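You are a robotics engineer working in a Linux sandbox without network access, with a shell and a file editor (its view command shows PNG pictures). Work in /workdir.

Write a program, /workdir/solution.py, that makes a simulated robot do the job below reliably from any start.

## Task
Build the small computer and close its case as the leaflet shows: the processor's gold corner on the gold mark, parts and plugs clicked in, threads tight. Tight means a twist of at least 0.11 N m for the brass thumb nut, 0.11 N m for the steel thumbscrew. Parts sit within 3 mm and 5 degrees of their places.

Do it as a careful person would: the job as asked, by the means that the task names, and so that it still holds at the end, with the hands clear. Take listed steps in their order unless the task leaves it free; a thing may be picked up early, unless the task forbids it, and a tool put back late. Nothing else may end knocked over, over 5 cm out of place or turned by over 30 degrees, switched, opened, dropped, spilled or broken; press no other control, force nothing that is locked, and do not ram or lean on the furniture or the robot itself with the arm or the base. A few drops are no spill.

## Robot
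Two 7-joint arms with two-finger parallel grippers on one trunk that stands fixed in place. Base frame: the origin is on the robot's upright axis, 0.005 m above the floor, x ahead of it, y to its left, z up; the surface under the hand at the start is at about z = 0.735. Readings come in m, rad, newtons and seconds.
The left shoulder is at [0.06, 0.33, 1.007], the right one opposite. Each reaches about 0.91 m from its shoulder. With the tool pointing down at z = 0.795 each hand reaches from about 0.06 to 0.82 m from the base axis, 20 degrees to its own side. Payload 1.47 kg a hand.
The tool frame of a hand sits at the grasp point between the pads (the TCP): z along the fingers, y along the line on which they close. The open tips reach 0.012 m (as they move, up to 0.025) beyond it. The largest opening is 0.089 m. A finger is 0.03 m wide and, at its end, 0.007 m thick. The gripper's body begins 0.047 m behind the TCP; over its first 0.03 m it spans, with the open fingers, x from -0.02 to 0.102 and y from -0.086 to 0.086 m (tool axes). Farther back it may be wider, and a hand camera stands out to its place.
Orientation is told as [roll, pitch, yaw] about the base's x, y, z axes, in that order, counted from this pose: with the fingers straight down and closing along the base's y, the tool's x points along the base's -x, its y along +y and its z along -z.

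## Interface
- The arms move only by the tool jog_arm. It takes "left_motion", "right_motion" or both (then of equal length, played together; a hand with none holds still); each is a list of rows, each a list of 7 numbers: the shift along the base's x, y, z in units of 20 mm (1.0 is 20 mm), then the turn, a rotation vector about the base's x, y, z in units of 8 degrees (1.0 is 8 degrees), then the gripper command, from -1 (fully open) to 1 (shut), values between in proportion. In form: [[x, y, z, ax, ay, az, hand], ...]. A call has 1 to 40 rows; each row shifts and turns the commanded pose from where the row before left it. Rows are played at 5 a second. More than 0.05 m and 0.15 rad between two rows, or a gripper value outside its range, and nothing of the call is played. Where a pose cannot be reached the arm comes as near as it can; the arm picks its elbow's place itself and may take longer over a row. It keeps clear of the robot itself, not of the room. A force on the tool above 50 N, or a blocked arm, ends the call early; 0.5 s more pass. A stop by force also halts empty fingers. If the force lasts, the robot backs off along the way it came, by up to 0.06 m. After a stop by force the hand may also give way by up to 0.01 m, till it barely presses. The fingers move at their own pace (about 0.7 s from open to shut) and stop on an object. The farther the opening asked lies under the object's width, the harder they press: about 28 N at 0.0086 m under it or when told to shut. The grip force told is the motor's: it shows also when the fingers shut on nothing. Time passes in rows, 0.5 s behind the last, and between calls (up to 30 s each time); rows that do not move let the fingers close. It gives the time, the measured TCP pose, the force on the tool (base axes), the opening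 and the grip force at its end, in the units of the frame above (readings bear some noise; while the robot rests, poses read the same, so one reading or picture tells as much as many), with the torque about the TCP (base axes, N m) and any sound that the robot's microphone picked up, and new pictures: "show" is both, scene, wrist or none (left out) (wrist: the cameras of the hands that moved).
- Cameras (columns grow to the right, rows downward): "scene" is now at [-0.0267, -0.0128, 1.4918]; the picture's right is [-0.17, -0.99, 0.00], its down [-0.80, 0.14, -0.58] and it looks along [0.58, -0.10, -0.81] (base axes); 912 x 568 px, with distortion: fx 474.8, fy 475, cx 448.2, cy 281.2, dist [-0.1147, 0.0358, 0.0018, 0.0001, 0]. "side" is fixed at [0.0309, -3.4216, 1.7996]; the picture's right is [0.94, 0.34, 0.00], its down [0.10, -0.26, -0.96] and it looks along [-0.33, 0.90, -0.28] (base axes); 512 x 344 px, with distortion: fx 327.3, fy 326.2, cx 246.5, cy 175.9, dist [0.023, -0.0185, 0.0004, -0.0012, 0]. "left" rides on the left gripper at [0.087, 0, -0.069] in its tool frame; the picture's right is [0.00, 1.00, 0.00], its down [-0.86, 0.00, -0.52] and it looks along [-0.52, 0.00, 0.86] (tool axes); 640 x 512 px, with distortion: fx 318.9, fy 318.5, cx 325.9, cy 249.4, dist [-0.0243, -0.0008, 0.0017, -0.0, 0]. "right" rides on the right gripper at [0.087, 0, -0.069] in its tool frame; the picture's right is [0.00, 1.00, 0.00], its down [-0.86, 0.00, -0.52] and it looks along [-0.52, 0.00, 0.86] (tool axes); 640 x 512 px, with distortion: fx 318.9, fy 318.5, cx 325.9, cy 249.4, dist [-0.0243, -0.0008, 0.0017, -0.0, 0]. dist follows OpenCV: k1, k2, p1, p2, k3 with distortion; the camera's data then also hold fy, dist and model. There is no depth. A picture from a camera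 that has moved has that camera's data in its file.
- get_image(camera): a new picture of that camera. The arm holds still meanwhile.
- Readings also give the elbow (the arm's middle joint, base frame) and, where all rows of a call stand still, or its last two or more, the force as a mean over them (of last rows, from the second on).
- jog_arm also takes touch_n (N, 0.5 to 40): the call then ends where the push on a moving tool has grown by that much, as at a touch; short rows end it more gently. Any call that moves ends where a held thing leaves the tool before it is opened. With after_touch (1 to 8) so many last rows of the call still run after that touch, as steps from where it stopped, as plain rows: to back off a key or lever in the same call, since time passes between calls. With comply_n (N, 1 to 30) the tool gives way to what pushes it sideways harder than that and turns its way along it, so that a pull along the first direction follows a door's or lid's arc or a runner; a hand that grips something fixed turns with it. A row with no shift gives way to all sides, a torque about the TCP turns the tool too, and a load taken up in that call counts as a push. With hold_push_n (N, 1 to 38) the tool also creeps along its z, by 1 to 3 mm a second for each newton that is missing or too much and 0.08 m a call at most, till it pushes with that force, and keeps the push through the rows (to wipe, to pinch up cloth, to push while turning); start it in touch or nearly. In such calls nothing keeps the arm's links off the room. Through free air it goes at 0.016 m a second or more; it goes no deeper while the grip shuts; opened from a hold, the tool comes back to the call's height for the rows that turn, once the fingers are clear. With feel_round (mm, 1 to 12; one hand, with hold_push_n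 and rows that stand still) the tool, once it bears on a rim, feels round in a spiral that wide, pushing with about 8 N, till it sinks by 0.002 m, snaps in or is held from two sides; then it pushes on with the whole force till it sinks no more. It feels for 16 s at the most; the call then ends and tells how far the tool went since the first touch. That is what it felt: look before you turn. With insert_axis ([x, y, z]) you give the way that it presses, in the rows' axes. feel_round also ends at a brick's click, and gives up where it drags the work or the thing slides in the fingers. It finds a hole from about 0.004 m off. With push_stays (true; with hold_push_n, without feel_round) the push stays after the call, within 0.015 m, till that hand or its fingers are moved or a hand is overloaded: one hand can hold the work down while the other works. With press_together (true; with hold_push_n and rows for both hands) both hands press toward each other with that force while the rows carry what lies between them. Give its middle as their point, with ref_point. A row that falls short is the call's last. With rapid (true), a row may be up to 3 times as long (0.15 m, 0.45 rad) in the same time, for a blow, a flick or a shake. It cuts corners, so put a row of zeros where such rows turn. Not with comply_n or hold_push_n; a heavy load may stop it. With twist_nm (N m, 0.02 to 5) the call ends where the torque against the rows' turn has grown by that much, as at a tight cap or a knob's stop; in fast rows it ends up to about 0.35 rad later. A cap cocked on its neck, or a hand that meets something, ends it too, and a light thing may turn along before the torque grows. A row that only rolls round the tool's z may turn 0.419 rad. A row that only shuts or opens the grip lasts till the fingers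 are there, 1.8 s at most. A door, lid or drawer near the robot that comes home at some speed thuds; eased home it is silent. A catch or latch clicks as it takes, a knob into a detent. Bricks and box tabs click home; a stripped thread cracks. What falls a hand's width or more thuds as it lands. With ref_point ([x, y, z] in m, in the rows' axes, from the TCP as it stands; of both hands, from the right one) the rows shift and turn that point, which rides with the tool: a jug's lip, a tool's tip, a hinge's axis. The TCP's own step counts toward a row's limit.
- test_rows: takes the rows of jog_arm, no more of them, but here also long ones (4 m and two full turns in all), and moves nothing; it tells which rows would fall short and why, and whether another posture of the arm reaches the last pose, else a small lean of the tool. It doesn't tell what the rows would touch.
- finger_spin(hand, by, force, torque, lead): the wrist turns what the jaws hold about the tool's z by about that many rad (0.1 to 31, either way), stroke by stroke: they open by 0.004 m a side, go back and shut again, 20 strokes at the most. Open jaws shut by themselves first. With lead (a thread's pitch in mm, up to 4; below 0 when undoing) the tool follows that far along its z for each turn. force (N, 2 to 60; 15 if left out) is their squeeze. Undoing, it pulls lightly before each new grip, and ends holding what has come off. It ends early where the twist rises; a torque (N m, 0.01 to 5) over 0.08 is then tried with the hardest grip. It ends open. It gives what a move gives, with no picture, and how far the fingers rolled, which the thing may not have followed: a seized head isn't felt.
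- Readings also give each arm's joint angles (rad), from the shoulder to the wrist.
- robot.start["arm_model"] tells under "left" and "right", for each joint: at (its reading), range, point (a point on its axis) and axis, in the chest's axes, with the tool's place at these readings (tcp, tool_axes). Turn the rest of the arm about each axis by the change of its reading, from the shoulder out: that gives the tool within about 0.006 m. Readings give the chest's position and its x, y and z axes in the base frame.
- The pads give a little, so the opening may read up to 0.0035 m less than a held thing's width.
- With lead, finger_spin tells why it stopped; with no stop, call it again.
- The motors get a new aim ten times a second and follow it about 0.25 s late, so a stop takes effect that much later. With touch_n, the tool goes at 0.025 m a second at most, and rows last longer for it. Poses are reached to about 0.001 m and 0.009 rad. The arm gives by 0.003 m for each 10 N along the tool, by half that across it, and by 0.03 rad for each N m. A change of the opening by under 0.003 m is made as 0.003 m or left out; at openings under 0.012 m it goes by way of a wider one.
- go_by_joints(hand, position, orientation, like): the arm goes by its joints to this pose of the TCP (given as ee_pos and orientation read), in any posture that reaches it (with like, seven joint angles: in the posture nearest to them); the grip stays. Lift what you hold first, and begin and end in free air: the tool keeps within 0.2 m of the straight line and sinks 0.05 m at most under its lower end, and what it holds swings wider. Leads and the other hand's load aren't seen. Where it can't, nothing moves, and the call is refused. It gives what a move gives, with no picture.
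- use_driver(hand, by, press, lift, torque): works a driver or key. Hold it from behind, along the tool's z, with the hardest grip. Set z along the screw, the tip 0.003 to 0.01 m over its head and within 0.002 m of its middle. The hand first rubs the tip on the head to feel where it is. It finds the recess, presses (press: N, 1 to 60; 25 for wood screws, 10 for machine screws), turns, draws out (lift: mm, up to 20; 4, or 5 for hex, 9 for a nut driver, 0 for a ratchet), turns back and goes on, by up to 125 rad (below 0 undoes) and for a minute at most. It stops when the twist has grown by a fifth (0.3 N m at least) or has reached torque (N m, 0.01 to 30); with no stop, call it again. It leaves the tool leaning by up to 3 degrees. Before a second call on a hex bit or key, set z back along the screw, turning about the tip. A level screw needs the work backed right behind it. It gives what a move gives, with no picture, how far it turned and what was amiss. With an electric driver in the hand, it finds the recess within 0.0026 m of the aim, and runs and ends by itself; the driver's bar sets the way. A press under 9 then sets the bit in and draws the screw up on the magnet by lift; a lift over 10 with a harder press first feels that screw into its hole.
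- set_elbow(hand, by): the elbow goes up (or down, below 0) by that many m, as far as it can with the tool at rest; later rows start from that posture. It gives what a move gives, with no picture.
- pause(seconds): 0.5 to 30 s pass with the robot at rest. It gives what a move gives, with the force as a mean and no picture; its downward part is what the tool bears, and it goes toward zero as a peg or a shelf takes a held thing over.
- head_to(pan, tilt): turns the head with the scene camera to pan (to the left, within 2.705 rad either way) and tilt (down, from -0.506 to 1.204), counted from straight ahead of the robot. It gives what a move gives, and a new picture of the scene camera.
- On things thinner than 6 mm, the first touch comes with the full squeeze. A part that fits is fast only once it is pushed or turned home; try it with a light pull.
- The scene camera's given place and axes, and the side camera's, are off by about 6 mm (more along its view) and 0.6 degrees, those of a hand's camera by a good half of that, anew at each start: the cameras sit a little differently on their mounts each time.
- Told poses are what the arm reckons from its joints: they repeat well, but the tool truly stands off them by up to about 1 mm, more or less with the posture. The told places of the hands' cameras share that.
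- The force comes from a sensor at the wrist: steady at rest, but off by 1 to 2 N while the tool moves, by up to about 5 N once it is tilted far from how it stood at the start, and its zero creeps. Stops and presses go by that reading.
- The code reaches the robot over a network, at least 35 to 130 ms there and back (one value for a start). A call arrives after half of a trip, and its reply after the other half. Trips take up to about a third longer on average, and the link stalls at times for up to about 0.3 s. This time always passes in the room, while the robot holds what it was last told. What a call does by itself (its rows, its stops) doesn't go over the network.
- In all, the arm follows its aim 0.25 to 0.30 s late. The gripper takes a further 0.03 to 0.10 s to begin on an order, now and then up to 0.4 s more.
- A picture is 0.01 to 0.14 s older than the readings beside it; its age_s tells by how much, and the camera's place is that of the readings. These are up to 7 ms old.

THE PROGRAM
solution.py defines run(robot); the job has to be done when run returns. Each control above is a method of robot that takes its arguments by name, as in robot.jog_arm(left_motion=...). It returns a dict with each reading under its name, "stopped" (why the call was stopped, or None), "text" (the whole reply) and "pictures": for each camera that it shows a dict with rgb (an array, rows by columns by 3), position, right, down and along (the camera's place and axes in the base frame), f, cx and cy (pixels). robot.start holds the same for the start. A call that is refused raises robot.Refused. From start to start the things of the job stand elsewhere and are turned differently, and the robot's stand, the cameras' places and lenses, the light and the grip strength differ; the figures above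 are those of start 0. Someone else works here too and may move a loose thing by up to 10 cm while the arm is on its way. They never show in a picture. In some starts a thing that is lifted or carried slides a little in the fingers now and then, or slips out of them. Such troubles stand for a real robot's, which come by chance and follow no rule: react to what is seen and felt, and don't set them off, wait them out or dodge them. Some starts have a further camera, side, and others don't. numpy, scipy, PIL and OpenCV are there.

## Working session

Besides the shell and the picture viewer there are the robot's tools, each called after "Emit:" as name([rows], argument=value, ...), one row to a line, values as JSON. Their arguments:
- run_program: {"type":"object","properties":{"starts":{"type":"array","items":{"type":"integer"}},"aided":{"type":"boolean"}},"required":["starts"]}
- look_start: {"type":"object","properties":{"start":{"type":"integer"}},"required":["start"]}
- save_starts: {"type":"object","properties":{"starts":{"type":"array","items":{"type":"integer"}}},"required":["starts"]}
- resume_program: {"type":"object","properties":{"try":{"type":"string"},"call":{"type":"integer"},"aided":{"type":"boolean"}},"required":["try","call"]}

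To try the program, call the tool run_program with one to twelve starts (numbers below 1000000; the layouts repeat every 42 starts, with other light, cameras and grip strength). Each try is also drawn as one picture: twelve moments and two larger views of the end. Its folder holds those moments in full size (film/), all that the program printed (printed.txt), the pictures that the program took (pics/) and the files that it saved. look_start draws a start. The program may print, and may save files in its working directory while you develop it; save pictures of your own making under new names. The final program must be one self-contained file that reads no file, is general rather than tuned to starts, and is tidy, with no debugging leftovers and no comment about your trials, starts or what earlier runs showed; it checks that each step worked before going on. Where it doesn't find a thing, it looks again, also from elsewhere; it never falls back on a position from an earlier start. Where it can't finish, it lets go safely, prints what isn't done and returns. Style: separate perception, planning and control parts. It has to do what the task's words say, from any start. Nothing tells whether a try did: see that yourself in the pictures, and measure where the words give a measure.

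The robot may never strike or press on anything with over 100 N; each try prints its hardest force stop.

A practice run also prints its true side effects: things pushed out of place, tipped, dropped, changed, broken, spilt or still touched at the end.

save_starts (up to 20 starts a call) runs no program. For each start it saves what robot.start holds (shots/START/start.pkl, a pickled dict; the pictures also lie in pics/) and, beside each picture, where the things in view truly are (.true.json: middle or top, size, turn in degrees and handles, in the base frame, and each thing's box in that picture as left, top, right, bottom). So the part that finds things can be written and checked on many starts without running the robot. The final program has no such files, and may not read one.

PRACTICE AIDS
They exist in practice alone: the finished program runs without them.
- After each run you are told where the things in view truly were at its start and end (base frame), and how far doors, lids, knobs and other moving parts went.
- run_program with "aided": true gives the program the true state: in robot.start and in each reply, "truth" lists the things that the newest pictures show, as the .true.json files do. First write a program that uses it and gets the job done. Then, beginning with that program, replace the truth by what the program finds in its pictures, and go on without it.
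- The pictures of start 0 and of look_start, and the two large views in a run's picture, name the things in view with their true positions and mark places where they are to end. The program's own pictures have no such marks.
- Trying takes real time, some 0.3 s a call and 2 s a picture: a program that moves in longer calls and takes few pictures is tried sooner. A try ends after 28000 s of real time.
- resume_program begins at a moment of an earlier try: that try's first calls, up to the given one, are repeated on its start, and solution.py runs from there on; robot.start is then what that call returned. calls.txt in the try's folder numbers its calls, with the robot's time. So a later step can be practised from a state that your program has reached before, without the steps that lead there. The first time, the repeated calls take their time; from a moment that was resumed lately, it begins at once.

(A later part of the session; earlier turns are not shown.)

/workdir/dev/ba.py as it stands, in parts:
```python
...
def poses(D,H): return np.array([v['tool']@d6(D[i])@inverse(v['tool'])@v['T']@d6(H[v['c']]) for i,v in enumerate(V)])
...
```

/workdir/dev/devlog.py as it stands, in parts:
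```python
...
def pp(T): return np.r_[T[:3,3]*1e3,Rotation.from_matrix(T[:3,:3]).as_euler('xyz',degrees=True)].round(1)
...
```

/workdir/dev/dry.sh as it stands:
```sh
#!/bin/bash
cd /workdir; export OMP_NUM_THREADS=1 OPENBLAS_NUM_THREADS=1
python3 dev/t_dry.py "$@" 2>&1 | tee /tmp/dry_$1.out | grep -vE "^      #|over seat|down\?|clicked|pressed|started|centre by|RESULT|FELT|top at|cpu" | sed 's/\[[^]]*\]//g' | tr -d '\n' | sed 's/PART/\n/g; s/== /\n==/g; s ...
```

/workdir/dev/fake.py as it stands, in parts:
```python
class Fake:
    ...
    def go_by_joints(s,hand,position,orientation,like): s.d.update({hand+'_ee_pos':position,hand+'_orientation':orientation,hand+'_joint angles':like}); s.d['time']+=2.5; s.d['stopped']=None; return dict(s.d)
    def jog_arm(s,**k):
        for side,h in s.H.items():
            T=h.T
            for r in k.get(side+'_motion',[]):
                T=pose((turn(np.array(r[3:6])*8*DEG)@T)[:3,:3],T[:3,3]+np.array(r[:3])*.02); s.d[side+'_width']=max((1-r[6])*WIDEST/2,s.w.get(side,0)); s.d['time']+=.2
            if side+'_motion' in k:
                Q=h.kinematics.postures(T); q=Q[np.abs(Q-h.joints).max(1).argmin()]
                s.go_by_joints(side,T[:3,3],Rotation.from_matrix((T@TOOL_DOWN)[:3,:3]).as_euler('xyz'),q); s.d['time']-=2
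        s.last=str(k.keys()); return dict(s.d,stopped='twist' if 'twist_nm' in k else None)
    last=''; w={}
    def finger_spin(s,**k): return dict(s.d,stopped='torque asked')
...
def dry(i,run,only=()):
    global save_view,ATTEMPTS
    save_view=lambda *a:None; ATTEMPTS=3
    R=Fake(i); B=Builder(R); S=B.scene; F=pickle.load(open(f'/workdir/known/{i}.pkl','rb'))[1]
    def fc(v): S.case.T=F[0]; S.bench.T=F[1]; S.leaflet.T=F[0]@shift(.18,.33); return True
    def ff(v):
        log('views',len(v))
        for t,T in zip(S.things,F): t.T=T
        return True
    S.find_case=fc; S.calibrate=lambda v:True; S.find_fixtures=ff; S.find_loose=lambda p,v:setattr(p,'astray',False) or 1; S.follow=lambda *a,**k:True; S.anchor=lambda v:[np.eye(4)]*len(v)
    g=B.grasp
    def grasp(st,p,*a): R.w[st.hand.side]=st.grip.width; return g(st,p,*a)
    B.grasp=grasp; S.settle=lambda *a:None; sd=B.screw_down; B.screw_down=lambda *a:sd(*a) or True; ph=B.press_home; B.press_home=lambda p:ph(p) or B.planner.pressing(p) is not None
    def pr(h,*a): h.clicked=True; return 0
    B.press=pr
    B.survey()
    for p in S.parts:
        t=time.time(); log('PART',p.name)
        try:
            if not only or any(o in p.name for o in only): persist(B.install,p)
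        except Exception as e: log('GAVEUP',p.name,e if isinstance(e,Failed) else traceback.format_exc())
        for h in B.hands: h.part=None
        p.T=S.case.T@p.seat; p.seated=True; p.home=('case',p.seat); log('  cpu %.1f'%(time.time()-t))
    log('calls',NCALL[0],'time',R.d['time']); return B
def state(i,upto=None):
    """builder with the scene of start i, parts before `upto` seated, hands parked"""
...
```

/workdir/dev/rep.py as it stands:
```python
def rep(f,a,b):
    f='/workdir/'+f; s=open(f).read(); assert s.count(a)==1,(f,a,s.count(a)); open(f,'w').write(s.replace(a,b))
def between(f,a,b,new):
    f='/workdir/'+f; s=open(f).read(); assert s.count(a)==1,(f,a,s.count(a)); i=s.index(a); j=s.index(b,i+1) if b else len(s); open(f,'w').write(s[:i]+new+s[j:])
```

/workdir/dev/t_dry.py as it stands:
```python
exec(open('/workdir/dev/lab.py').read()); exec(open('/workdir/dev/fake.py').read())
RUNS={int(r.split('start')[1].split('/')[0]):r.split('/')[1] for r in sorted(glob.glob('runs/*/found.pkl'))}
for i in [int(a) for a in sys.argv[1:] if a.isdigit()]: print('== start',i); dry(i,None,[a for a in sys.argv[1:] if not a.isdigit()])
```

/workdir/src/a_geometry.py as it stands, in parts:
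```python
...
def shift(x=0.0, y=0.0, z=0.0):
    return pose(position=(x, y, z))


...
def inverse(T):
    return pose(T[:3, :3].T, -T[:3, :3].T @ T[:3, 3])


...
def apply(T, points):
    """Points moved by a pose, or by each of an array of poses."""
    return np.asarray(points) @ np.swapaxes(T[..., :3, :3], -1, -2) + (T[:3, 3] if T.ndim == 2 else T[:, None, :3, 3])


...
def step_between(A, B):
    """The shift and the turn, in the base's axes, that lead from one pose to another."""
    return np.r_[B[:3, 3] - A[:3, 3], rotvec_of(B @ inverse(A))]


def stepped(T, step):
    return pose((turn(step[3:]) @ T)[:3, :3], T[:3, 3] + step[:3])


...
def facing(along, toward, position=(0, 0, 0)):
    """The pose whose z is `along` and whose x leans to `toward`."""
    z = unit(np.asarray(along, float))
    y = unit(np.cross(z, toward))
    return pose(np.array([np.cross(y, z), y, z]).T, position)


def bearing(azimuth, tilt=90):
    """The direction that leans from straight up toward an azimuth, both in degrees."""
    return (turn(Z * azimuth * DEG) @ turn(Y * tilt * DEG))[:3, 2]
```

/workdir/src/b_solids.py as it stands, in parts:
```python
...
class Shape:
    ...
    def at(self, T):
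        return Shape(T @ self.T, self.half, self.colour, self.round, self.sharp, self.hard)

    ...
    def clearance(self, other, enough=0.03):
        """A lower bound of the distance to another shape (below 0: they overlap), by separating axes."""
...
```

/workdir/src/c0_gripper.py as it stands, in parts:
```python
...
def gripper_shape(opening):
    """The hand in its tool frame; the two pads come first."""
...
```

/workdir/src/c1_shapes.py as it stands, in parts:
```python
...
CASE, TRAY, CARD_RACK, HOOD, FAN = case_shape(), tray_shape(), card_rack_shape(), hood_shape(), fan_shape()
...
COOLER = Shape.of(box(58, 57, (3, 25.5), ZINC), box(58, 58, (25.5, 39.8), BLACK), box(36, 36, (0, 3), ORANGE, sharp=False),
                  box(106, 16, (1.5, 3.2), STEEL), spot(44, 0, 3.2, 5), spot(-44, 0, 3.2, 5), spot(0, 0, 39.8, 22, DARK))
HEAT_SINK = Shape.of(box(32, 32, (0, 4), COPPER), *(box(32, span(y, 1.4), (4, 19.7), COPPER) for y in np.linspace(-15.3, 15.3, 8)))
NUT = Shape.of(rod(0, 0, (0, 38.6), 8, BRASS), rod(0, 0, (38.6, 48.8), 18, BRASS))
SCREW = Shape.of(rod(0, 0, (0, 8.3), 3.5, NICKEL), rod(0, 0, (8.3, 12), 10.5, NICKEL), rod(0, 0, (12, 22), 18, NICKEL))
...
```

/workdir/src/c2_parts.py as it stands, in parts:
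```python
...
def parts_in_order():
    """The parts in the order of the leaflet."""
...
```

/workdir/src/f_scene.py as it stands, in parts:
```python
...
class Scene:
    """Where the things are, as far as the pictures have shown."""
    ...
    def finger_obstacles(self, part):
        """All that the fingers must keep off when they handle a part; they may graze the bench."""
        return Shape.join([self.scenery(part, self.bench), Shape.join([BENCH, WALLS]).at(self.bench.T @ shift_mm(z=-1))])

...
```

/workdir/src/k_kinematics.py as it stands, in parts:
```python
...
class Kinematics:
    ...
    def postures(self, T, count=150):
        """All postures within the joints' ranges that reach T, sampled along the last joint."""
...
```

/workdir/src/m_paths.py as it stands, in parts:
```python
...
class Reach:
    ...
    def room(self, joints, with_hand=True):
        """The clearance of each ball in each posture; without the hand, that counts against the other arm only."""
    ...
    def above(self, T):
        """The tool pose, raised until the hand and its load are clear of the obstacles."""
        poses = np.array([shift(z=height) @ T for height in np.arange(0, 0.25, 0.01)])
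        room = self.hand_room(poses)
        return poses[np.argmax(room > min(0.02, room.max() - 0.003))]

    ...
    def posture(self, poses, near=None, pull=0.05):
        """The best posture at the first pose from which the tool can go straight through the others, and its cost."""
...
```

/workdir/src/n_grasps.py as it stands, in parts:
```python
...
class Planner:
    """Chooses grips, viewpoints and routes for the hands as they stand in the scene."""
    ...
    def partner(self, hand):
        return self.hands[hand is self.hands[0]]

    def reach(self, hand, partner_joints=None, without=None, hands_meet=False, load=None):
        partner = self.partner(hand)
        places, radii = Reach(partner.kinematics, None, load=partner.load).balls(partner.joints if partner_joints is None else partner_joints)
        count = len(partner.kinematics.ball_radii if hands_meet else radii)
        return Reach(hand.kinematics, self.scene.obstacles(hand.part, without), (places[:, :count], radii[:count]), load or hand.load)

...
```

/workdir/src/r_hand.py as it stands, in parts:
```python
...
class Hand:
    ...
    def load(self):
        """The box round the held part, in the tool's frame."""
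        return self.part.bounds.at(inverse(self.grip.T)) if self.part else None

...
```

View /tmp/m.png

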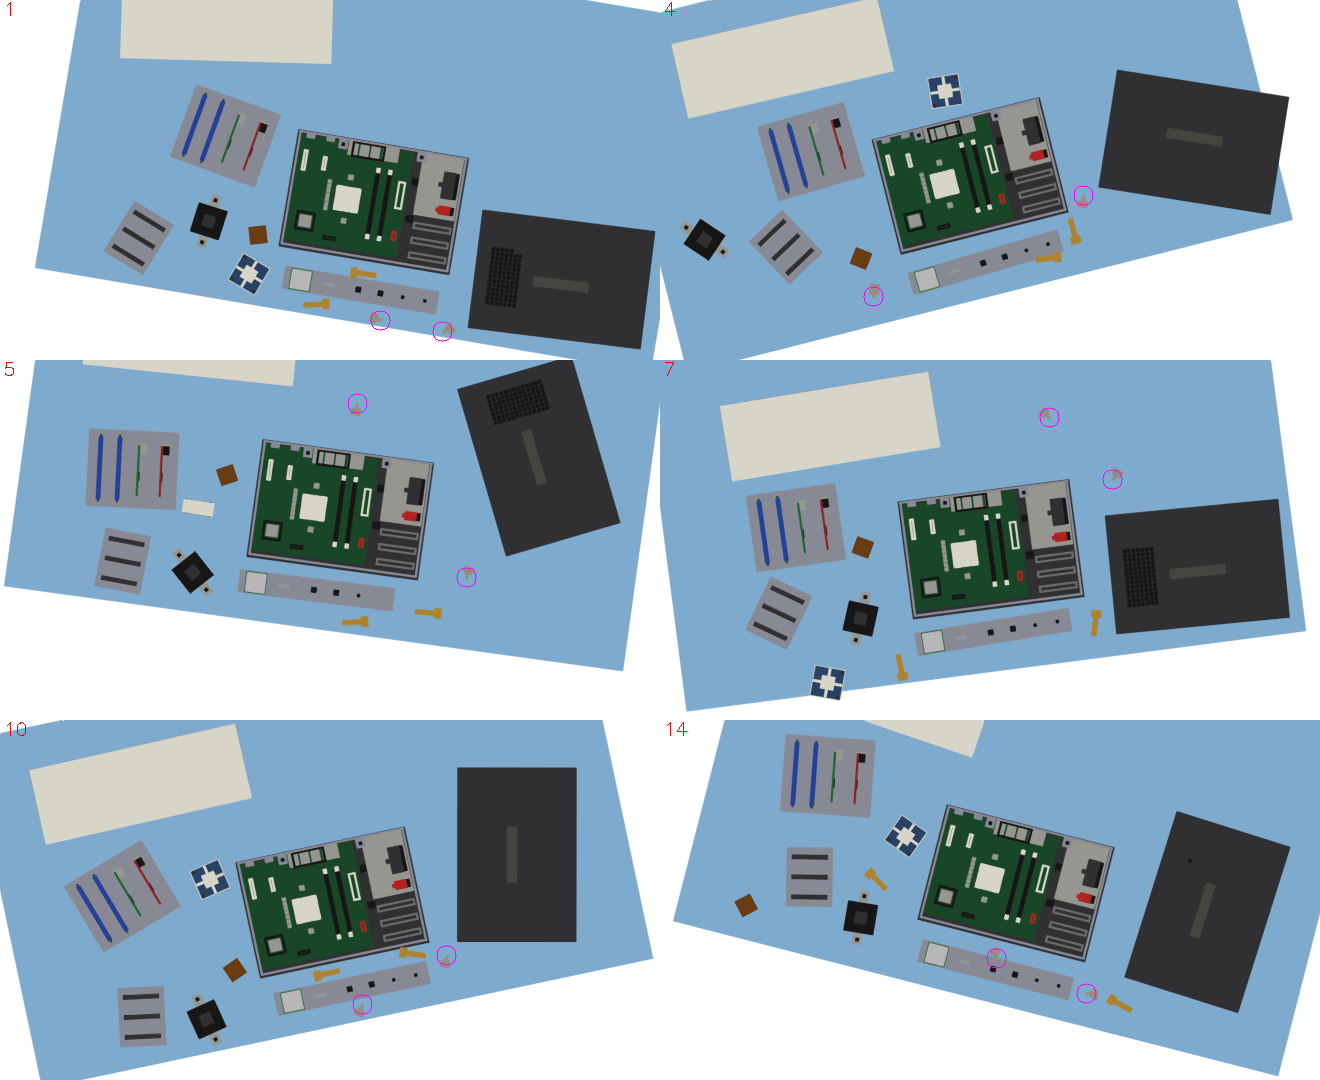

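```bash
cd /workdir; python3 - <<'P'
exec(open('/workdir/dev/rep.py').read())
rep('dev/fake.py',"Q=h.kinematics.postures(T); q=","""Q=h.kinematics.postures(T)
                while not len(Q): T=stepped(T,0.2*step_between(T,h.T)); Q=h.kinematics.postures(T); far['out of reach']=1
                q=""")
rep('dev/fake.py',"    def jog_arm(s,**k):\n","    def jog_arm(s,**k):\n        far={}\n")
rep('dev/fake.py',"else None)\n    last","else None,**far)\n    last")
P
cat > /tmp/att.py <<'P'
exec(open('/workdir/dev/lab.py').read()); exec(open('/workdir/dev/fake.py').read())
import warnings; warnings.simplefilter('ignore')
log=lambda *a:None
for i,upto,name,w in ((5,'hood','left thumbscrew',.024),(4,'case fan','case fan',.066),(7,'hood','left thumbscrew',.024)):
    B,S,P,_=state(i,upto); part=next(p for p in S.parts if p.name==name)
    if 'screw' in name: part=max(S.parts[-2:],key=lambda p:p.T[0,3])
    m=apply(part.T,part.middle); print(i,part.name,pp(part.T),'in case',pp(inverse(S.case.T)@part.T))
    sc=S.finger_obstacles(part)
    for h in B.hands:
        R=P.reach(h,P.parked[P.partner(h)],part)
        for lean in (0,8,16,24,32,40,50,60):
            row=[]
            for az in range(90,271,15):
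                ok=[];re=0
                for roll in range(0,360,15):
                    T=facing(-bearing(az,lean),bearing(roll),m)@shift(z=-.02)
                    if not len(h.kinematics.postures(T)): continue
                    re+=1
                    if gripper_shape(w).at(shift(z=.004)@T).clearance(sc,.002)>0 and np.isfinite(R.posture([T])[1]): ok.append(roll)
                row.append('%2d/%2d'%(len(ok),re))
            print(h.side,lean,*row)
P
python3 /tmp/att.py; cat src/a_geometry.py | sed -n 1,115p | grep -E "^def |^[A-Z]" 
```

```text
5 left thumbscrew [ 832.8  -74.1  745.4 -168.8   90.     0. ] in case [214.2  -4.8   9.  108.9  90.  -74.5]
left 0  0/ 0  0/ 0  0/ 0  0/ 0  0/ 0  0/ 0  0/ 0  0/ 0  0/ 0  0/ 0  0/ 0  0/ 0  0/ 0
left 8  0/ 0  0/ 0  0/ 0  0/ 0  0/ 0  0/ 0  0/ 0  0/ 0  0/ 0  0/ 0  0/ 0  0/ 0  0/ 0
left 16  0/ 0  0/ 0  0/ 0  0/ 0  0/ 0  0/ 0  0/ 0  0/ 0  0/ 0  0/ 0  0/ 0  0/ 0  0/ 0
left 24  0/ 0  0/ 0  0/ 0  0/ 0  0/ 0  0/ 0  0/ 0  0/ 0  0/ 0  0/ 0  0/ 0  0/ 0  0/ 0
left 32  0/ 0  0/ 0  0/ 0  0/ 0  0/ 0  0/ 0  0/ 0  0/ 0  0/ 0  0/ 0  0/ 0  0/ 0  0/ 0
left 40  0/ 0  0/ 0  0/ 0  0/24  0/24  0/24  0/ 0  0/ 0  0/ 0  0/ 0  0/ 0  0/ 0  0/ 0
left 50  0/ 0  0/ 0  0/24  0/24  0/24  0/24  0/24  0/ 0  0/ 0  0/ 0  0/ 0  0/ 0  0/ 0
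left 60  0/ 0  0/ 0  0/24  0/24  0/24  0/24  0/24  0/ 0  0/ 0  0/ 0  0/ 0  0/ 0  0/ 0
right 0  0/ 0  0/ 0  0/ 0  0/ 0  0/ 0  0/ 0  0/ 0  0/ 0  0/ 0  0/ 0  0/ 0  0/ 0  0/ 0
right 8  0/ 0  0/ 0  0/ 0  0/ 0  0/ 0  0/ 0  0/ 0  0/ 0  0/ 0  0/ 0  0/ 0  0/ 0  0/ 0
right 16  0/ 0  0/ 0  0/ 0  0/ 0  0/ 0  0/ 0  0/ 0  0/ 0  0/ 0  0/ 0  0/ 0  0/ 0  0/ 0
right 24  0/ 0  0/ 0  0/ 0  0/ 0  0/ 0  0/24  0/24  0/24  0/24  1/24  0/ 0  0/ 0  0/ 0
right 32  0/ 0  0/ 0  0/ 0  0/ 0  0/23  0/24  0/24  0/24  0/24  0/24  0/24  0/ 0  0/ 0
right 40  0/ 0  0/ 0  0/ 0  0/ 0  0/24  0/24  0/24  0/24  0/24  0/24  0/24  0/ 0  0/ 0
right 50  0/ 0  0/ 0  0/ 0  0/ 0  0/24  0/24  0/24  0/24  0/24  0/24  0/24  0/24  0/ 0
right 60  0/ 0  0/ 0  0/ 0  0/ 0  0/24  0/24  0/24  0/24  0/24  0/24  0/24  0/24  0/ 0
4 case fan [ 708.8   65.9  758.8 -170.9  -90.     0. ] in case [146.7  10.2  12.6  11.2 -90.  163.6]
left 0  0/ 0  0/ 0  0/ 0  0/ 0  0/ 0  0/ 0  0/ 0  0/ 0  0/ 0  0/ 0  0/ 0  0/ 0  0/ 0
left 8  8/24  7/24  6/24  6/24  2/24  2/24  2/24  2/24  2/24  2/24  2/24  0/ 0  0/ 0
left 16  9/24  6/24  3/24  2/24  0/24  0/24  0/24  0/24  0/24  0/24  0/24  0/ 0  0/ 0
left 24  8/24  5/24  1/24  0/24  0/24  0/24  0/24  0/24  0/24  0/24  0/24  0/ 0  0/ 0
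left 32  0/24  0/24  0/24  0/24  0/24  0/24  0/24  0/24  0/24  0/24  0/24  0/ 0  0/ 0
left 40  0/24  0/24  0/24  0/24  0/24  0/24  0/24  0/24  0/24  0/24  0/24  0/ 0  0/ 0
left 50  0/24  0/24  0/24  0/24  0/24  0/24  0/24  0/24  0/24  0/24  0/ 0  0/ 0  0/ 0
left 60  0/24  0/24  0/24  0/24  0/24  0/24  0/24  0/24  0/24  0/24  0/ 0  0/ 0  0/ 0
right 0  0/ 0  0/ 0  0/ 0  0/ 0  0/ 0  0/ 0  0/ 0  0/ 0  0/ 0  0/ 0  0/ 0  0/ 0  0/ 0
right 8  0/ 0  0/ 0  0/ 0  0/ 0  0/ 0  0/ 0  0/ 0  0/ 0  0/ 0  0/ 0  0/ 0  0/ 0  0/ 0
right 16  0/ 0  0/ 0  0/ 0  0/ 0  0/ 0  0/ 0  0/ 0  0/24  0/24  0/24  0/ 0  0/ 0  0/ 0
right 24  0/ 0  0/ 0  0/ 0  0/ 0  0/ 0  0/24  0/24  0/24  0/24  0/24  0/24  0/24  0/ 0
right 32  0/ 0  0/ 0  0/ 0  0/ 0  0/ 0  0/24  0/24  0/24  0/24  0/24  0/24  0/24  0/ 0
right 40  0/ 0  0/ 0  0/ 0  0/ 0  0/24  0/24  0/24  0/24  0/24  0/24  0/24  0/24  0/24
right 50  0/ 0  0/ 0  0/ 0  0/ 0  0/24  0/24  0/24  0/24  0/24  0/24  0/24  0/24  0/24
right 60  0/ 0  0/ 0  0/ 0  0/ 0  0/24  0/24  0/24  0/24  0/24  0/24  0/24  0/24  0/24
7 left thumbscrew [ 804.3 -138.3  755.   -45.9   90.     0. ] in case [ 244.6 -149.6    9.  -155.    90.  -116.6]
left 0  0/ 0  0/ 0  0/ 0  0/ 0  0/ 0  0/ 0  0/ 0  0/ 0  0/ 0  0/ 0  0/ 0  0/ 0  0/ 0
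left 8  0/ 0  0/ 0  0/ 0  0/ 0  0/ 0  0/ 0  0/ 0  0/ 0  0/ 0  0/ 0  0/ 0  0/ 0  0/ 0
left 16  0/ 0  0/ 0  0/ 0  0/ 0  0/ 0  0/ 0  0/ 0  0/ 0  0/ 0  0/ 0  0/ 0  0/ 0  0/ 0
left 24  0/ 0  0/ 0  0/ 0  0/ 0  0/ 0  0/ 0  0/ 0  0/ 0  0/ 0  0/ 0  0/ 0  0/ 0  0/ 0
left 32  0/ 0  0/ 0  0/ 0  0/ 0  0/ 0  0/ 0  0/ 0  0/ 0  0/ 0  0/ 0  0/ 0  0/ 0  0/ 0
left 40  0/ 0  0/ 0  0/ 0  0/ 0  0/ 0  0/ 0  0/ 0  0/ 0  0/ 0  0/ 0  0/ 0  0/ 0  0/ 0
left 50  0/ 0  0/ 0  0/ 0  0/24  0/24  0/24  0/ 0  0/ 0  0/ 0  0/ 0  0/ 0  0/ 0  0/ 0
left 60  0/ 0  0/ 0  0/ 0  0/24  0/24  0/24  0/ 0  0/ 0  0/ 0  0/ 0  0/ 0  0/ 0  0/ 0
right 0  0/ 0  0/ 0  0/ 0  0/ 0  0/ 0  0/ 0  0/ 0  0/ 0  0/ 0  0/ 0  0/ 0  0/ 0  0/ 0
right 8  0/ 0  0/ 0  0/ 0  0/ 0  0/ 0  0/ 0  0/ 0  0/ 0  0/ 0  0/ 0  0/ 0  0/ 0  0/ 0
right 16  0/ 0  0/ 0  0/ 0  0/ 0  0/ 0 22/24 22/24 22/24 22/24 24/24  0/ 0  0/ 0  0/ 0
right 24  0/ 0  0/ 0  0/ 0  0/ 0 11/24 10/24  9/24 10/24 11/24 12/24 12/24  0/ 0  0/ 0
right 32  0/ 0  0/ 0  0/ 0  2/24  2/24  1/24  1/24  1/24  2/24  2/24  2/24  2/24  0/ 0
right 40  0/ 0  0/ 0  0/ 0  2/24  0/24  0/24  0/24  0/24  0/24  2/24  2/24  2/24  0/ 0
right 50  0/ 0  0/ 0  0/ 0  0/24  0/24  0/24  0/24  0/24  0/24  0/24  0/24  0/24  0/ 0
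right 60  0/ 0  0/ 0  0/ 0  0/24  0/24  0/24  0/24  0/24  0/24  0/24  0/24  0/24  0/ 0
MM = 1e-3
DEG = np.pi / 180
X, Y, Z = np.eye(3)
def unit(v):
def wrap(angle):
def pose(rotation=None, position=(0, 0, 0)):
def shift(x=0.0, y=0.0, z=0.0):
def shift_mm(x=0.0, y=0.0, z=0.0):
def turn(rotvec):
def inverse(T):
def rigid(T):
def apply(T, points):
def rotvec_of(T):
def step_between(A, B):
def stepped(T, step):
def yaw_of(T):
def flat_pose(x, y, z, yaw):
def halfway(A, B):
def gap(A, B):
def axis_rotations(axis, angles):
def angle_about(axis, a, b):
def facing(along, toward, position=(0, 0, 0)):
def bearing(azimuth, tilt=90):
```

```bash
cd /workdir; ls shots; ls shots/5 shots/5/pics; python3 - <<'P'
import json,glob
for i in range(12):
    out={}
    for f in glob.glob(f'shots/{i}/pics/*.true.json'):
        d=json.load(open(f))
        for t in (d if isinstance(d,list) else d.get('things',d)):
            if any(k in t['name'] for k in ('screw','fan','nut')): out[t['name']]=t.get('middle') or t.get('top')
    print(i,{k:[round(x,3) for x in v[:2]] for k,v in out.items()})
P
```

```text
0
1
10
11
2
3
4
5
6
7
8
9
shots/5:
pics
start.pkl

shots/5/pics:
000_left.json
000_left.png
000_left.true.json
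000_right.json
000_right.png
000_right.true.json
000_scene.json
000_scene.png
000_scene.true.json
000_side.json
000_side.png
000_side.true.jsonTraceback (most recent call last):
  File "<stdin>", line 8, in <module>
TypeError: 'NoneType' object is not subscriptable
```

```bash
cd /workdir; head -c 700 shots/5/pics/000_scene.true.json; python3 - <<'P'
import json,glob
for i in range(12):
    out={}
    for f in glob.glob(f'shots/{i}/pics/*.true.json'):
        d=json.load(open(f))
        for t in (d if isinstance(d,list) else d.get('things',d)):
            if any(k in t['name'] for k in ('screw','fan','nut')): out[t['name']]=[v for v in t.values() if isinstance(v,list) and len(v)==3][0]
    print(i,{k:[round(x,3) for x in v[:2]] for k,v in out.items()})
P
```

```text
{"time_s": 0.0, "things": [{"name": "black case hood", "centre": [0.728, -0.437, 0.812], "size": [0.346, 0.236, 0.152], "yaw": -164.0, "tilt": 0, "foot_top_z": [0.736, 0.888], "box": [675, 316, 759, 365]}, {"name": "square processor", "centre": [0.476, 0.129, 0.755], "size": [0.04, 0.04, 0.005], "yaw": -97.0, "tilt": 0, "foot_top_z": [0.752, 0.757]}, {"name": "low fan cooler", "centre": [0.496, 0.256, 0.756], "size": [0.058, 0.106, 0.04], "yaw": 128.0, "tilt": 0, "foot_top_z": [0.736, 0.776], "box": [662, 274, 675, 283]}, {"name": "blue memory module", "centre": [0.706, 0.443, 0.758], "size": [0.007, 0.133, 0.034], "yaw": -93.0, "tilt": 2, "foot_top_z": [0.741, 0.776], "box": [687, 269, 706,0 {'low fan cooler': [0.462, 0.261], 'brass thumb nut': [0.366, 0.149], 'white case fan': [0.555, 0.182]}
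1 {'low fan cooler': [0.479, 0.223], 'brass thumb nut': [0.372, -0.085], 'white case fan': [0.372, 0.143]}
2 {'low fan cooler': [0.494, 0.225], 'brass thumb nut': [0.468, -0.306], 'white case fan': [0.38, 0.176]}
3 {'low fan cooler': [0.316, 0.317], 'brass thumb nut': [0.434, -0.202], 'white case fan': [0.595, 0.276]}
4 {'low fan cooler': [0.443, 0.553], 'brass thumb nut': [0.46, -0.185], 'white case fan': [0.739, 0.071]}
5 {'low fan cooler': [0.496, 0.256], 'brass thumb nut': [0.416, -0.215], 'white case fan': [0.625, 0.245]}
6 {'low fan cooler': [0.396, 0.243], 'brass thumb nut': [0.318, 0.071], 'white case fan': [0.725, 0.167]}
7 {'low fan cooler': [0.403, 0.239], 'brass thumb nut': [0.306, 0.159], 'white case fan': [0.274, 0.305]}
8 {'low fan cooler': [0.611, 0.315], 'brass thumb nut': [0.48, -0.034], 'white case fan': [0.578, 0.241]}
9 {'low fan cooler': [0.409, 0.228], 'brass thumb nut': [0.33, -0.162], 'white case fan': [0.331, 0.154]}
10 {'low fan cooler': [0.322, 0.228], 'brass thumb nut': [0.452, -0.184], 'white case fan': [0.602, 0.22]}
11 {'low fan cooler': [0.495, 0.335], 'brass thumb nut': [0.374, -0.152], 'white case fan': [0.659, 0.241]}
```

```bash
cd /workdir; cat > /tmp/sc.py <<'P'
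exec(open('/workdir/dev/lab.py').read())
im=np.full((760,1300,3),255,np.uint8)
def px(p): return int((.7-p[1])*1000),int((.40-p[0])*1000)
cv2.rectangle(im,px((.117,.172)),px((-.117,-.172)),(0,0,0))
for i in range(22):
    S=Scene(parts_in_order())
    for t,T in zip(S.things,pickle.load(open(f'known/{i}.pkl','rb'))[1]): t.T=T
    C=inverse(S.case.T); out=[]
    for p in S.parts:
        col={id(SCREW):(255,0,255),id(NUT):(0,140,200),id(FAN):(255,0,0),id(COOLER):(0,0,0),id(HEAT_SINK):(0,0,200),id(HOOD):(0,150,0)}.get(id(p.shape))
        if col:
            m=apply(p.T,p.middle); q=apply(C,m); cv2.putText(im,str(i),px(q),0,.45,col); cv2.circle(im,px(q),2,col,-1)
            if q[0]>.12 and p is not S.hood: out.append((p.name,m[:2].round(2),np.hypot(*m[:2]).round(2)))
    print(i,pp(S.case.T)[[0,1,5]],out)
cv2.imwrite('/tmp/m.png',im)
P
python3 /tmp/sc.py
```

```text
0 [550.7 -60.2 -13.7] [('front thumb nut', array([0.73, 0.14]), 0.75)]
1 [ 516.5 -107.3   -9.6] []
2 [634.1 -86.2   6.1] []
3 [489.2  34.1   6. ] [('case fan', array([0.6 , 0.28]), 0.66)]
4 [569.1  20.   14.2] [('case fan', array([0.74, 0.07]), 0.74)]
5 [621.2 -40.1  -7.8] [('left thumbscrew', array([ 0.82, -0.07]), 0.83)]
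6 [512.  -39.5 -11.3] [('case fan', array([0.73, 0.17]), 0.74), ('right thumbscrew', array([ 0.72, -0.11]), 0.73)]
7 [542.3 -21.8   7.5] [('left thumbscrew', array([ 0.81, -0.13]), 0.82)]
8 [639.   -9.7 -14. ] []
9 [529.7 -60.6  10.4] []
10 [556.  -24.4  12.1] []
11 [557.   -0.6  -7.8] []
12 [550.4 -15.1  -9.4] []
13 [523.5  59.4  12.3] [('heat sink', array([0.66, 0.3 ]), 0.73), ('right thumbscrew', array([ 0.78, -0.03]), 0.78)]
14 [593.9 -71.5 -14.4] []
15 [572.8 -34.2   9.8] []
16 [489.7 -16.   -7.6] [('heat sink', array([0.66, 0.19]), 0.69)]
17 [452.8 -14.4   1.6] [('case fan', array([0.61, 0.29]), 0.67)]
18 [533.5 -78.8  -8.7] []
19 [438.  -62.9  -0.1] [('left thumbscrew', array([ 0.61, -0.18]), 0.64)]
20 [508.9 -45.9   3. ] [('heat sink', array([0.65, 0.19]), 0.68)]
21 [588.1   1.2  12.4] [('heat sink', array([0.7 , 0.21]), 0.73)]
```

View /tmp/m.png

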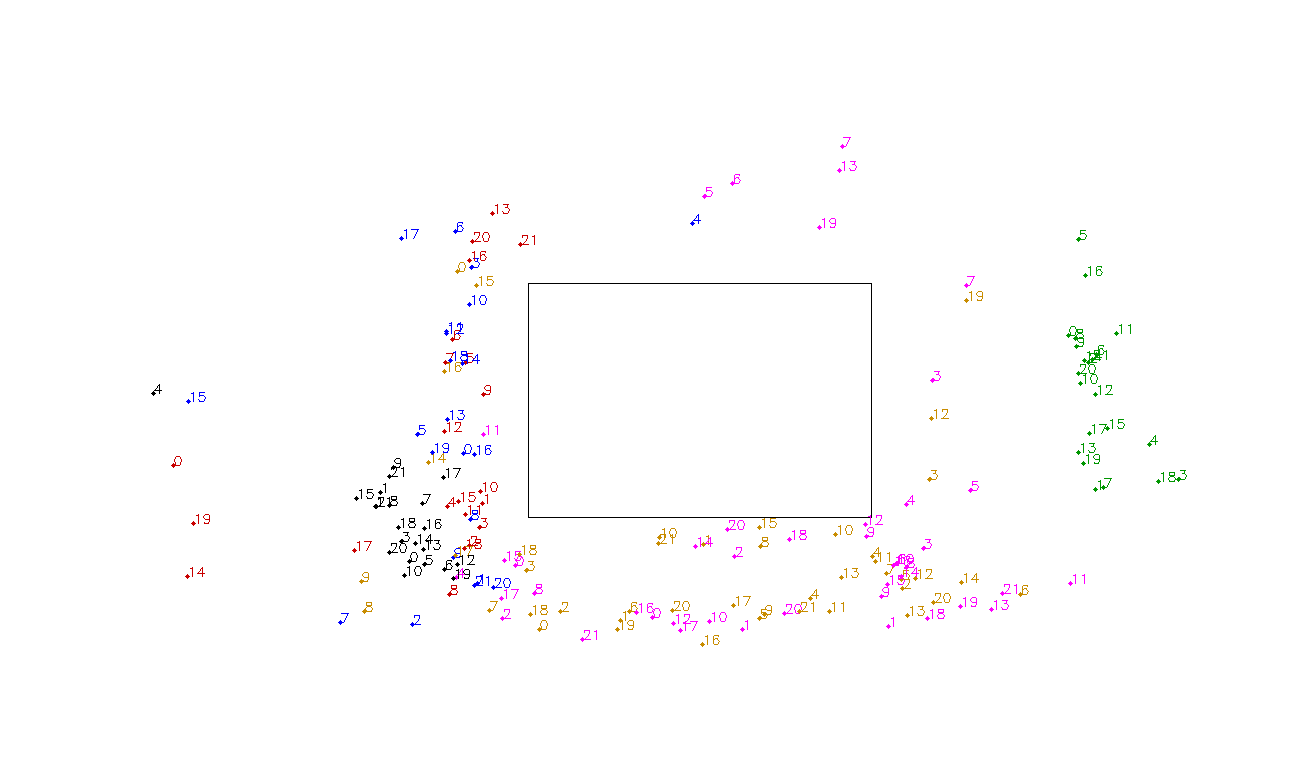

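```bash
cd /workdir; (dev/dry.sh 1 cell > /tmp/a.txt;  dev/dry.sh 4 hood screw >> /tmp/a.txt) & dev/dry.sh 7 10 plug > /tmp/b.txt; wait; cat /tmp/a.txt /tmp/b.txt; grep -B8 -m1 "FAILED" /tmp/dry_1.out | cut -c1-150;  grep -B8 -m1 "FAILED" /tmp/dry_4.out | cut -c1-150; grep -B8 -m1 "FAILED" /tmp/dry_7.out | cut -c1-150
```

```text
==start 1views 18
 clock cell pick left 0 cost 0.07 width 3.2 open 21.1 seat cost 0.04 open 21.1 
==start 4views 18
 hood pick right 3 cost 1.97 width 17.4 open 35.3 seat cost 0.12 open 35.3 
 left thumbscrew pick right 17 cost 7.52 width 3.5 open 7.8 hand over 1 cost 3.57 + 1.08 seat cost 0.82 open 35.9 stroke 1 True turned 1.60 F M stroke 2 True turned 1.60 F M 
 right thumbscrew pick right 20 cost 10.14 width 18.0 open 35.9 hand over 16 cost 7.76 + 1.01 FAILED Failed: the right arm has no free way hand over 16 cost 7.76 + 1.01 FAILED Failed: the right arm has no free way hand over 16 cost 7.76 + 1.01 FAILED Failed: the right arm has no free wayGAVEUP right thumbscrew the right arm has no free waycalls 95 time 200.69999999999902
==start 7views 18
 data plug pick right 6 cost 6.85 width 15.7 open 19.9 hand over 0 cost 4.21 + 0.00 FAILED Failed: the left arm has no free way hand over 0 cost 4.21 + 0.00 FAILED Failed: the left arm has no free way hand over 0 cost 4.21 + 0.00 FAILED Failed: the left arm has no free wayGAVEUP data plug the left arm has no free way
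 power plug pick right 6 cost 7.57 width 29.3 open 42.0 hand over 0 cost 4.96 + 0.00 seat cost 1.40 open 16.8 
==start 10views 18
 data plug pick right 6 cost 6.84 width 15.7 open 19.9 hand over 1 cost 4.24 + 0.00 seat cost 0.64 open 17.1 
 power plug pick right 6 cost 7.60 width 29.3 open 42.0 hand over 0 cost 5.05 + 0.00 FAILED Failed: the left arm has no free way hand over 0 cost 5.05 + 0.00 FAILED Failed: the left arm has no free way hand over 0 cost 5.05 + 0.00 FAILED Failed: the left arm has no free wayGAVEUP power plug the left arm has no free way
      #89 t=190.3 R jog  p [354.3 210.1 808.6] err [0. 0. 0.] F [0. 0. 0.] w 35.9  
      #90 t=192.8 R jog {'touch_n': 6} p [354.3 210.1 773.6] err [ 0.  0. -0.] F [0. 0. 0.] w 35.9  
      #91 t=193.5 R jog  p [354.3 210.1 773.6] err [ 0.  0. -0.] F [0. 0. 0.] w 18.0  
      #92 t=195.0 R jog  p [354.3 210.1 803.6] err [ 0.  0. -0.] F [0. 0. 0.] w 18.0  
  hand over 16 cost 7.76 + 1.01 [ 465.8  180.2  940.7 -135.     0.4   35. ] [473.  229.2 933.6 139.6  21.7  58.1]
      #93 t=195.7 R jog  p [354.3 210.1 813.6] err [ 0.  0. -0.] F [0. 0. 0.] w 18.0  
      #94 t=198.2 L go_  p [ 536.   218.3 1058.5] err [0. 0. 0.] F [0. 0. 0.] w 26.0  
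      #95 t=200.7 L go_  p [ 400.  340. 1130.] err [0. 0. 0.] F [0. 0. 0.] w 26.0  
FAILED Failed: the right arm has no free way
      #28 t=63.0 R jog  p [ 569.4 -178.6  873.2] err [0. 0. 0.] F [0. 0. 0.] w 20.0  
      #29 t=63.7 R jog  p [ 569.4 -178.6  853.2] err [0. 0. 0.] F [0. 0. 0.] w 20.0  
      #30 t=66.2 R jog {'touch_n': 6} p [ 569.4 -178.6  818.2] err [-0. -0. -0.] F [0. 0. 0.] w 20.0  
      #31 t=66.9 R jog  p [ 569.4 -178.6  818.2] err [-0. -0. -0.] F [0. 0. 0.] w 15.7  
      #32 t=68.0 R jog  p [ 569.4 -178.6  828.2] err [-0. -0. -0.] F [0. 0. 0.] w 15.7  
  hand over 0 cost 4.21 + 0.00 [ 505.4 -155.8  831.8  180.   -35.    97.5] [ 489.1 -108.5  838.2 -125.     0.  -172.5]
      #33 t=69.9 R jog {'touch_n': 7} p [ 505.4 -155.8  831.8] err [-0. -0. -0.] F [0. 0. 0.] w 15.7  
      #34 t=70.6 L jog  p [ 400.  340. 1130.] err [0. 0. 0.] F [0. 0. 0.] w 26.3  
FAILED Failed: the left arm has no free way
```

```bash
cd /workdir; cat > /tmp/why.py <<'P'
exec(open('/workdir/dev/lab.py').read()); exec(open('/workdir/dev/fake.py').read())
import warnings; warnings.simplefilter('ignore')
log=lambda *a:None
r0=Planner.route
def route(s,hand,poses):
    r=r0(s,hand,poses)
    if r is None:
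        reach=s.reach(hand,hands_meet=bool(s.partner(hand).part)); A=reach.above(poses[0]); j,c=reach.posture([A,*poses],hand.joints)
        print('NOROUTE',hand.side,'cost',c,'from',pp(hand.T),hand.joints,'to',pp(A),j,[round(reach.posture([T])[1],2) for T in (A,*poses)])
        R=s.reach(hand)
        for q in (hand.joints,j):
            if q is not None: print('   room',(R.room(q)[0]*1e3).round().astype(int))
    return r
Planner.route=route
dry(int(sys.argv[1]),None,sys.argv[2:])
P
export OMP_NUM_THREADS=1; (python3 /tmp/why.py 7 data | head -4; python3 /tmp/why.py 10 plug | head -4; python3 /tmp/why.py 4 screw | head -6) > /tmp/a.txt & python3 /tmp/why.py 1 nut cell | head -8; wait; cat /tmp/a.txt
```

```text
NOROUTE right cost 0.1514963081677054 from [ 380.2    6.5  869.9 -121.6   -7.8 -112.5] [ 1.01  0.81  0.39  1.78  1.86 -1.44  0.88] to [ 400. -430. 1130.  180.    0.    0.] [-0.22 -0.39 -0.05  1.96 -0.02  1.58 -0.27] [0.0, 0.0]
   room [117 109 136 137  26  76 111 100 110 118 104  91  58  41  22  18  47  38  51  64  73  92]
   room [184 384 189 178  93 159 357 327 400 382 335 315 271 227 210 222 265 210 220 265 274 318]
NOROUTE right cost 0.1514963081677054 from [ 380.2    6.5  869.9 -121.6   -7.8 -112.5] [ 1.01  0.81  0.39  1.78  1.86 -1.44  0.88] to [ 400. -430. 1130.  180.    0.    0.] [-0.22 -0.39 -0.05  1.96 -0.02  1.58 -0.27] [0.0, 0.0]
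   room [117  50 136 137  26  78  48  82  54  82 113  99 128 122  25  12  33  45  51  64  67  66]
   room [184 360 189 178  93 159 331 327 376 357 317 315 271 227 210 222 254 210 220 265 274 314]
NOROUTE left cost inf from [ 479.2  -46.2  875.6  180.    -0.  -161.3] [-0.08  0.64  0.99  1.75 -0.59  1.08 -1.7 ] to [ 351.6  -16.5  836.4 -180.    -0.    80.4] [ 0.86  0.14  0.01  2.28 -0.    0.72  2.28] [inf, inf, inf]
   room [163 104  48 119 181 196 119 160  98 131  70 125 140 169  26  42  86  26  25  12  33  46]
NOROUTE left cost inf from [ 400.  340. 1130. -180.   -0.    0.] [-0.12 -0.44  0.07  2.    0.03  1.59 -0.06] to [ 458.2  -26.9  897.7 -125.     0.  -172.5] [ 0.    0.51  0.31  2.08 -1.71 -0.73 -0.84] [0.13, 0.13, 0.13, 0.02, 0.0]
   room [182 229 133 182 104 141 195 194 249 235 240 221 217 201 250 225 200 253 266 314 235 277]
   room [236 128 129 200 149 220 124 214 127 174 124 211 256 291  56  42  66  48  28  36  74 136]
NOROUTE left cost inf from [ 400.  340. 1130. -180.   -0.    0.] [-0.12 -0.44  0.07  2.    0.03  1.59 -0.06] to [ 458.2  -26.9  897.7 -125.     0.  -172.5] [ 0.    0.51  0.31  2.08 -1.71 -0.73 -0.84] [0.13, 0.13, 0.13, 0.02, 0.0]
NOROUTE left cost inf from [ 400.  340. 1130. -180.   -0.    0.] [-0.   -0.44 -0.02  2.   -0.01  1.58 -0.02] to [ 547.7  -24.3  905.7 -125.    -0.  -167.9] [0.08 0.33 0.42 2.07 1.43 0.59 2.6 ] [0.1, 0.09, 0.19, 0.01, 0.0]
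   room [140 208 130 139  46  89 174 163 228 222 227 186 174 161 238 213 189 250 260 306 222 272]
   room [217 201 128 165 145 237 188 247 211 148 103 286 314 290  48  45  80  54  36  24  66 111]
NOROUTE left cost inf from [ 400.  340. 1130. -180.   -0.    0.] [-0.   -0.44 -0.02  2.   -0.01  1.58 -0.02] to [ 547.7  -24.3  905.7 -125.    -0.  -167.9] [0.08 0.33 0.42 2.07 1.43 0.59 2.6 ] [0.1, 0.09, 0.19, 0.01, 0.0]
NOROUTE right cost inf from [354.3 210.1 813.6 180.   -0.  172. ] [ 0.82  0.68  0.32  1.57 -0.24  0.93 -1.78] to [ 465.8  180.2  940.7 -135.     0.4   35. ] [ 0.55  0.62  0.15  1.42  0.76  1.18 -0.27] [inf, inf, inf]
   room [155 145 197 159  63 138 123 162 143  79  71 205 223 204  37  39  37  37  47  87  29 120  44  56  44  56  29  40  29  40]
   room [214  65 197 184 129 220  57 134  60  17  -7 175 229 282  56  82  89  32  21  32  26 -16  69  71  52  56  64  63  46  47]
NOROUTE right cost 0.11927951093621993 from [354.3 210.1 813.6 180.   -0.  172. ] [ 0.82  0.68  0.32  1.57 -0.24  0.93 -1.78] to [ 465.8  180.2  940.7 -135.     0.4   35. ] [ 0.67  0.62 -0.02  1.41  0.86  1.23 -0.31] [0.03, 0.03, 0.03]
   room [155 112 197 159  63 138 117 164 111  45  71 175 218 204  37  39  37  37  47  87  29 124  44  56  44  56  29  40  29  40]
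   room [198 180 197 173 116 208 179 213 167 157  96 251 285 269  56  82 120  32  21  32  68 103  69  71  52  56  64  63  46  47]
```

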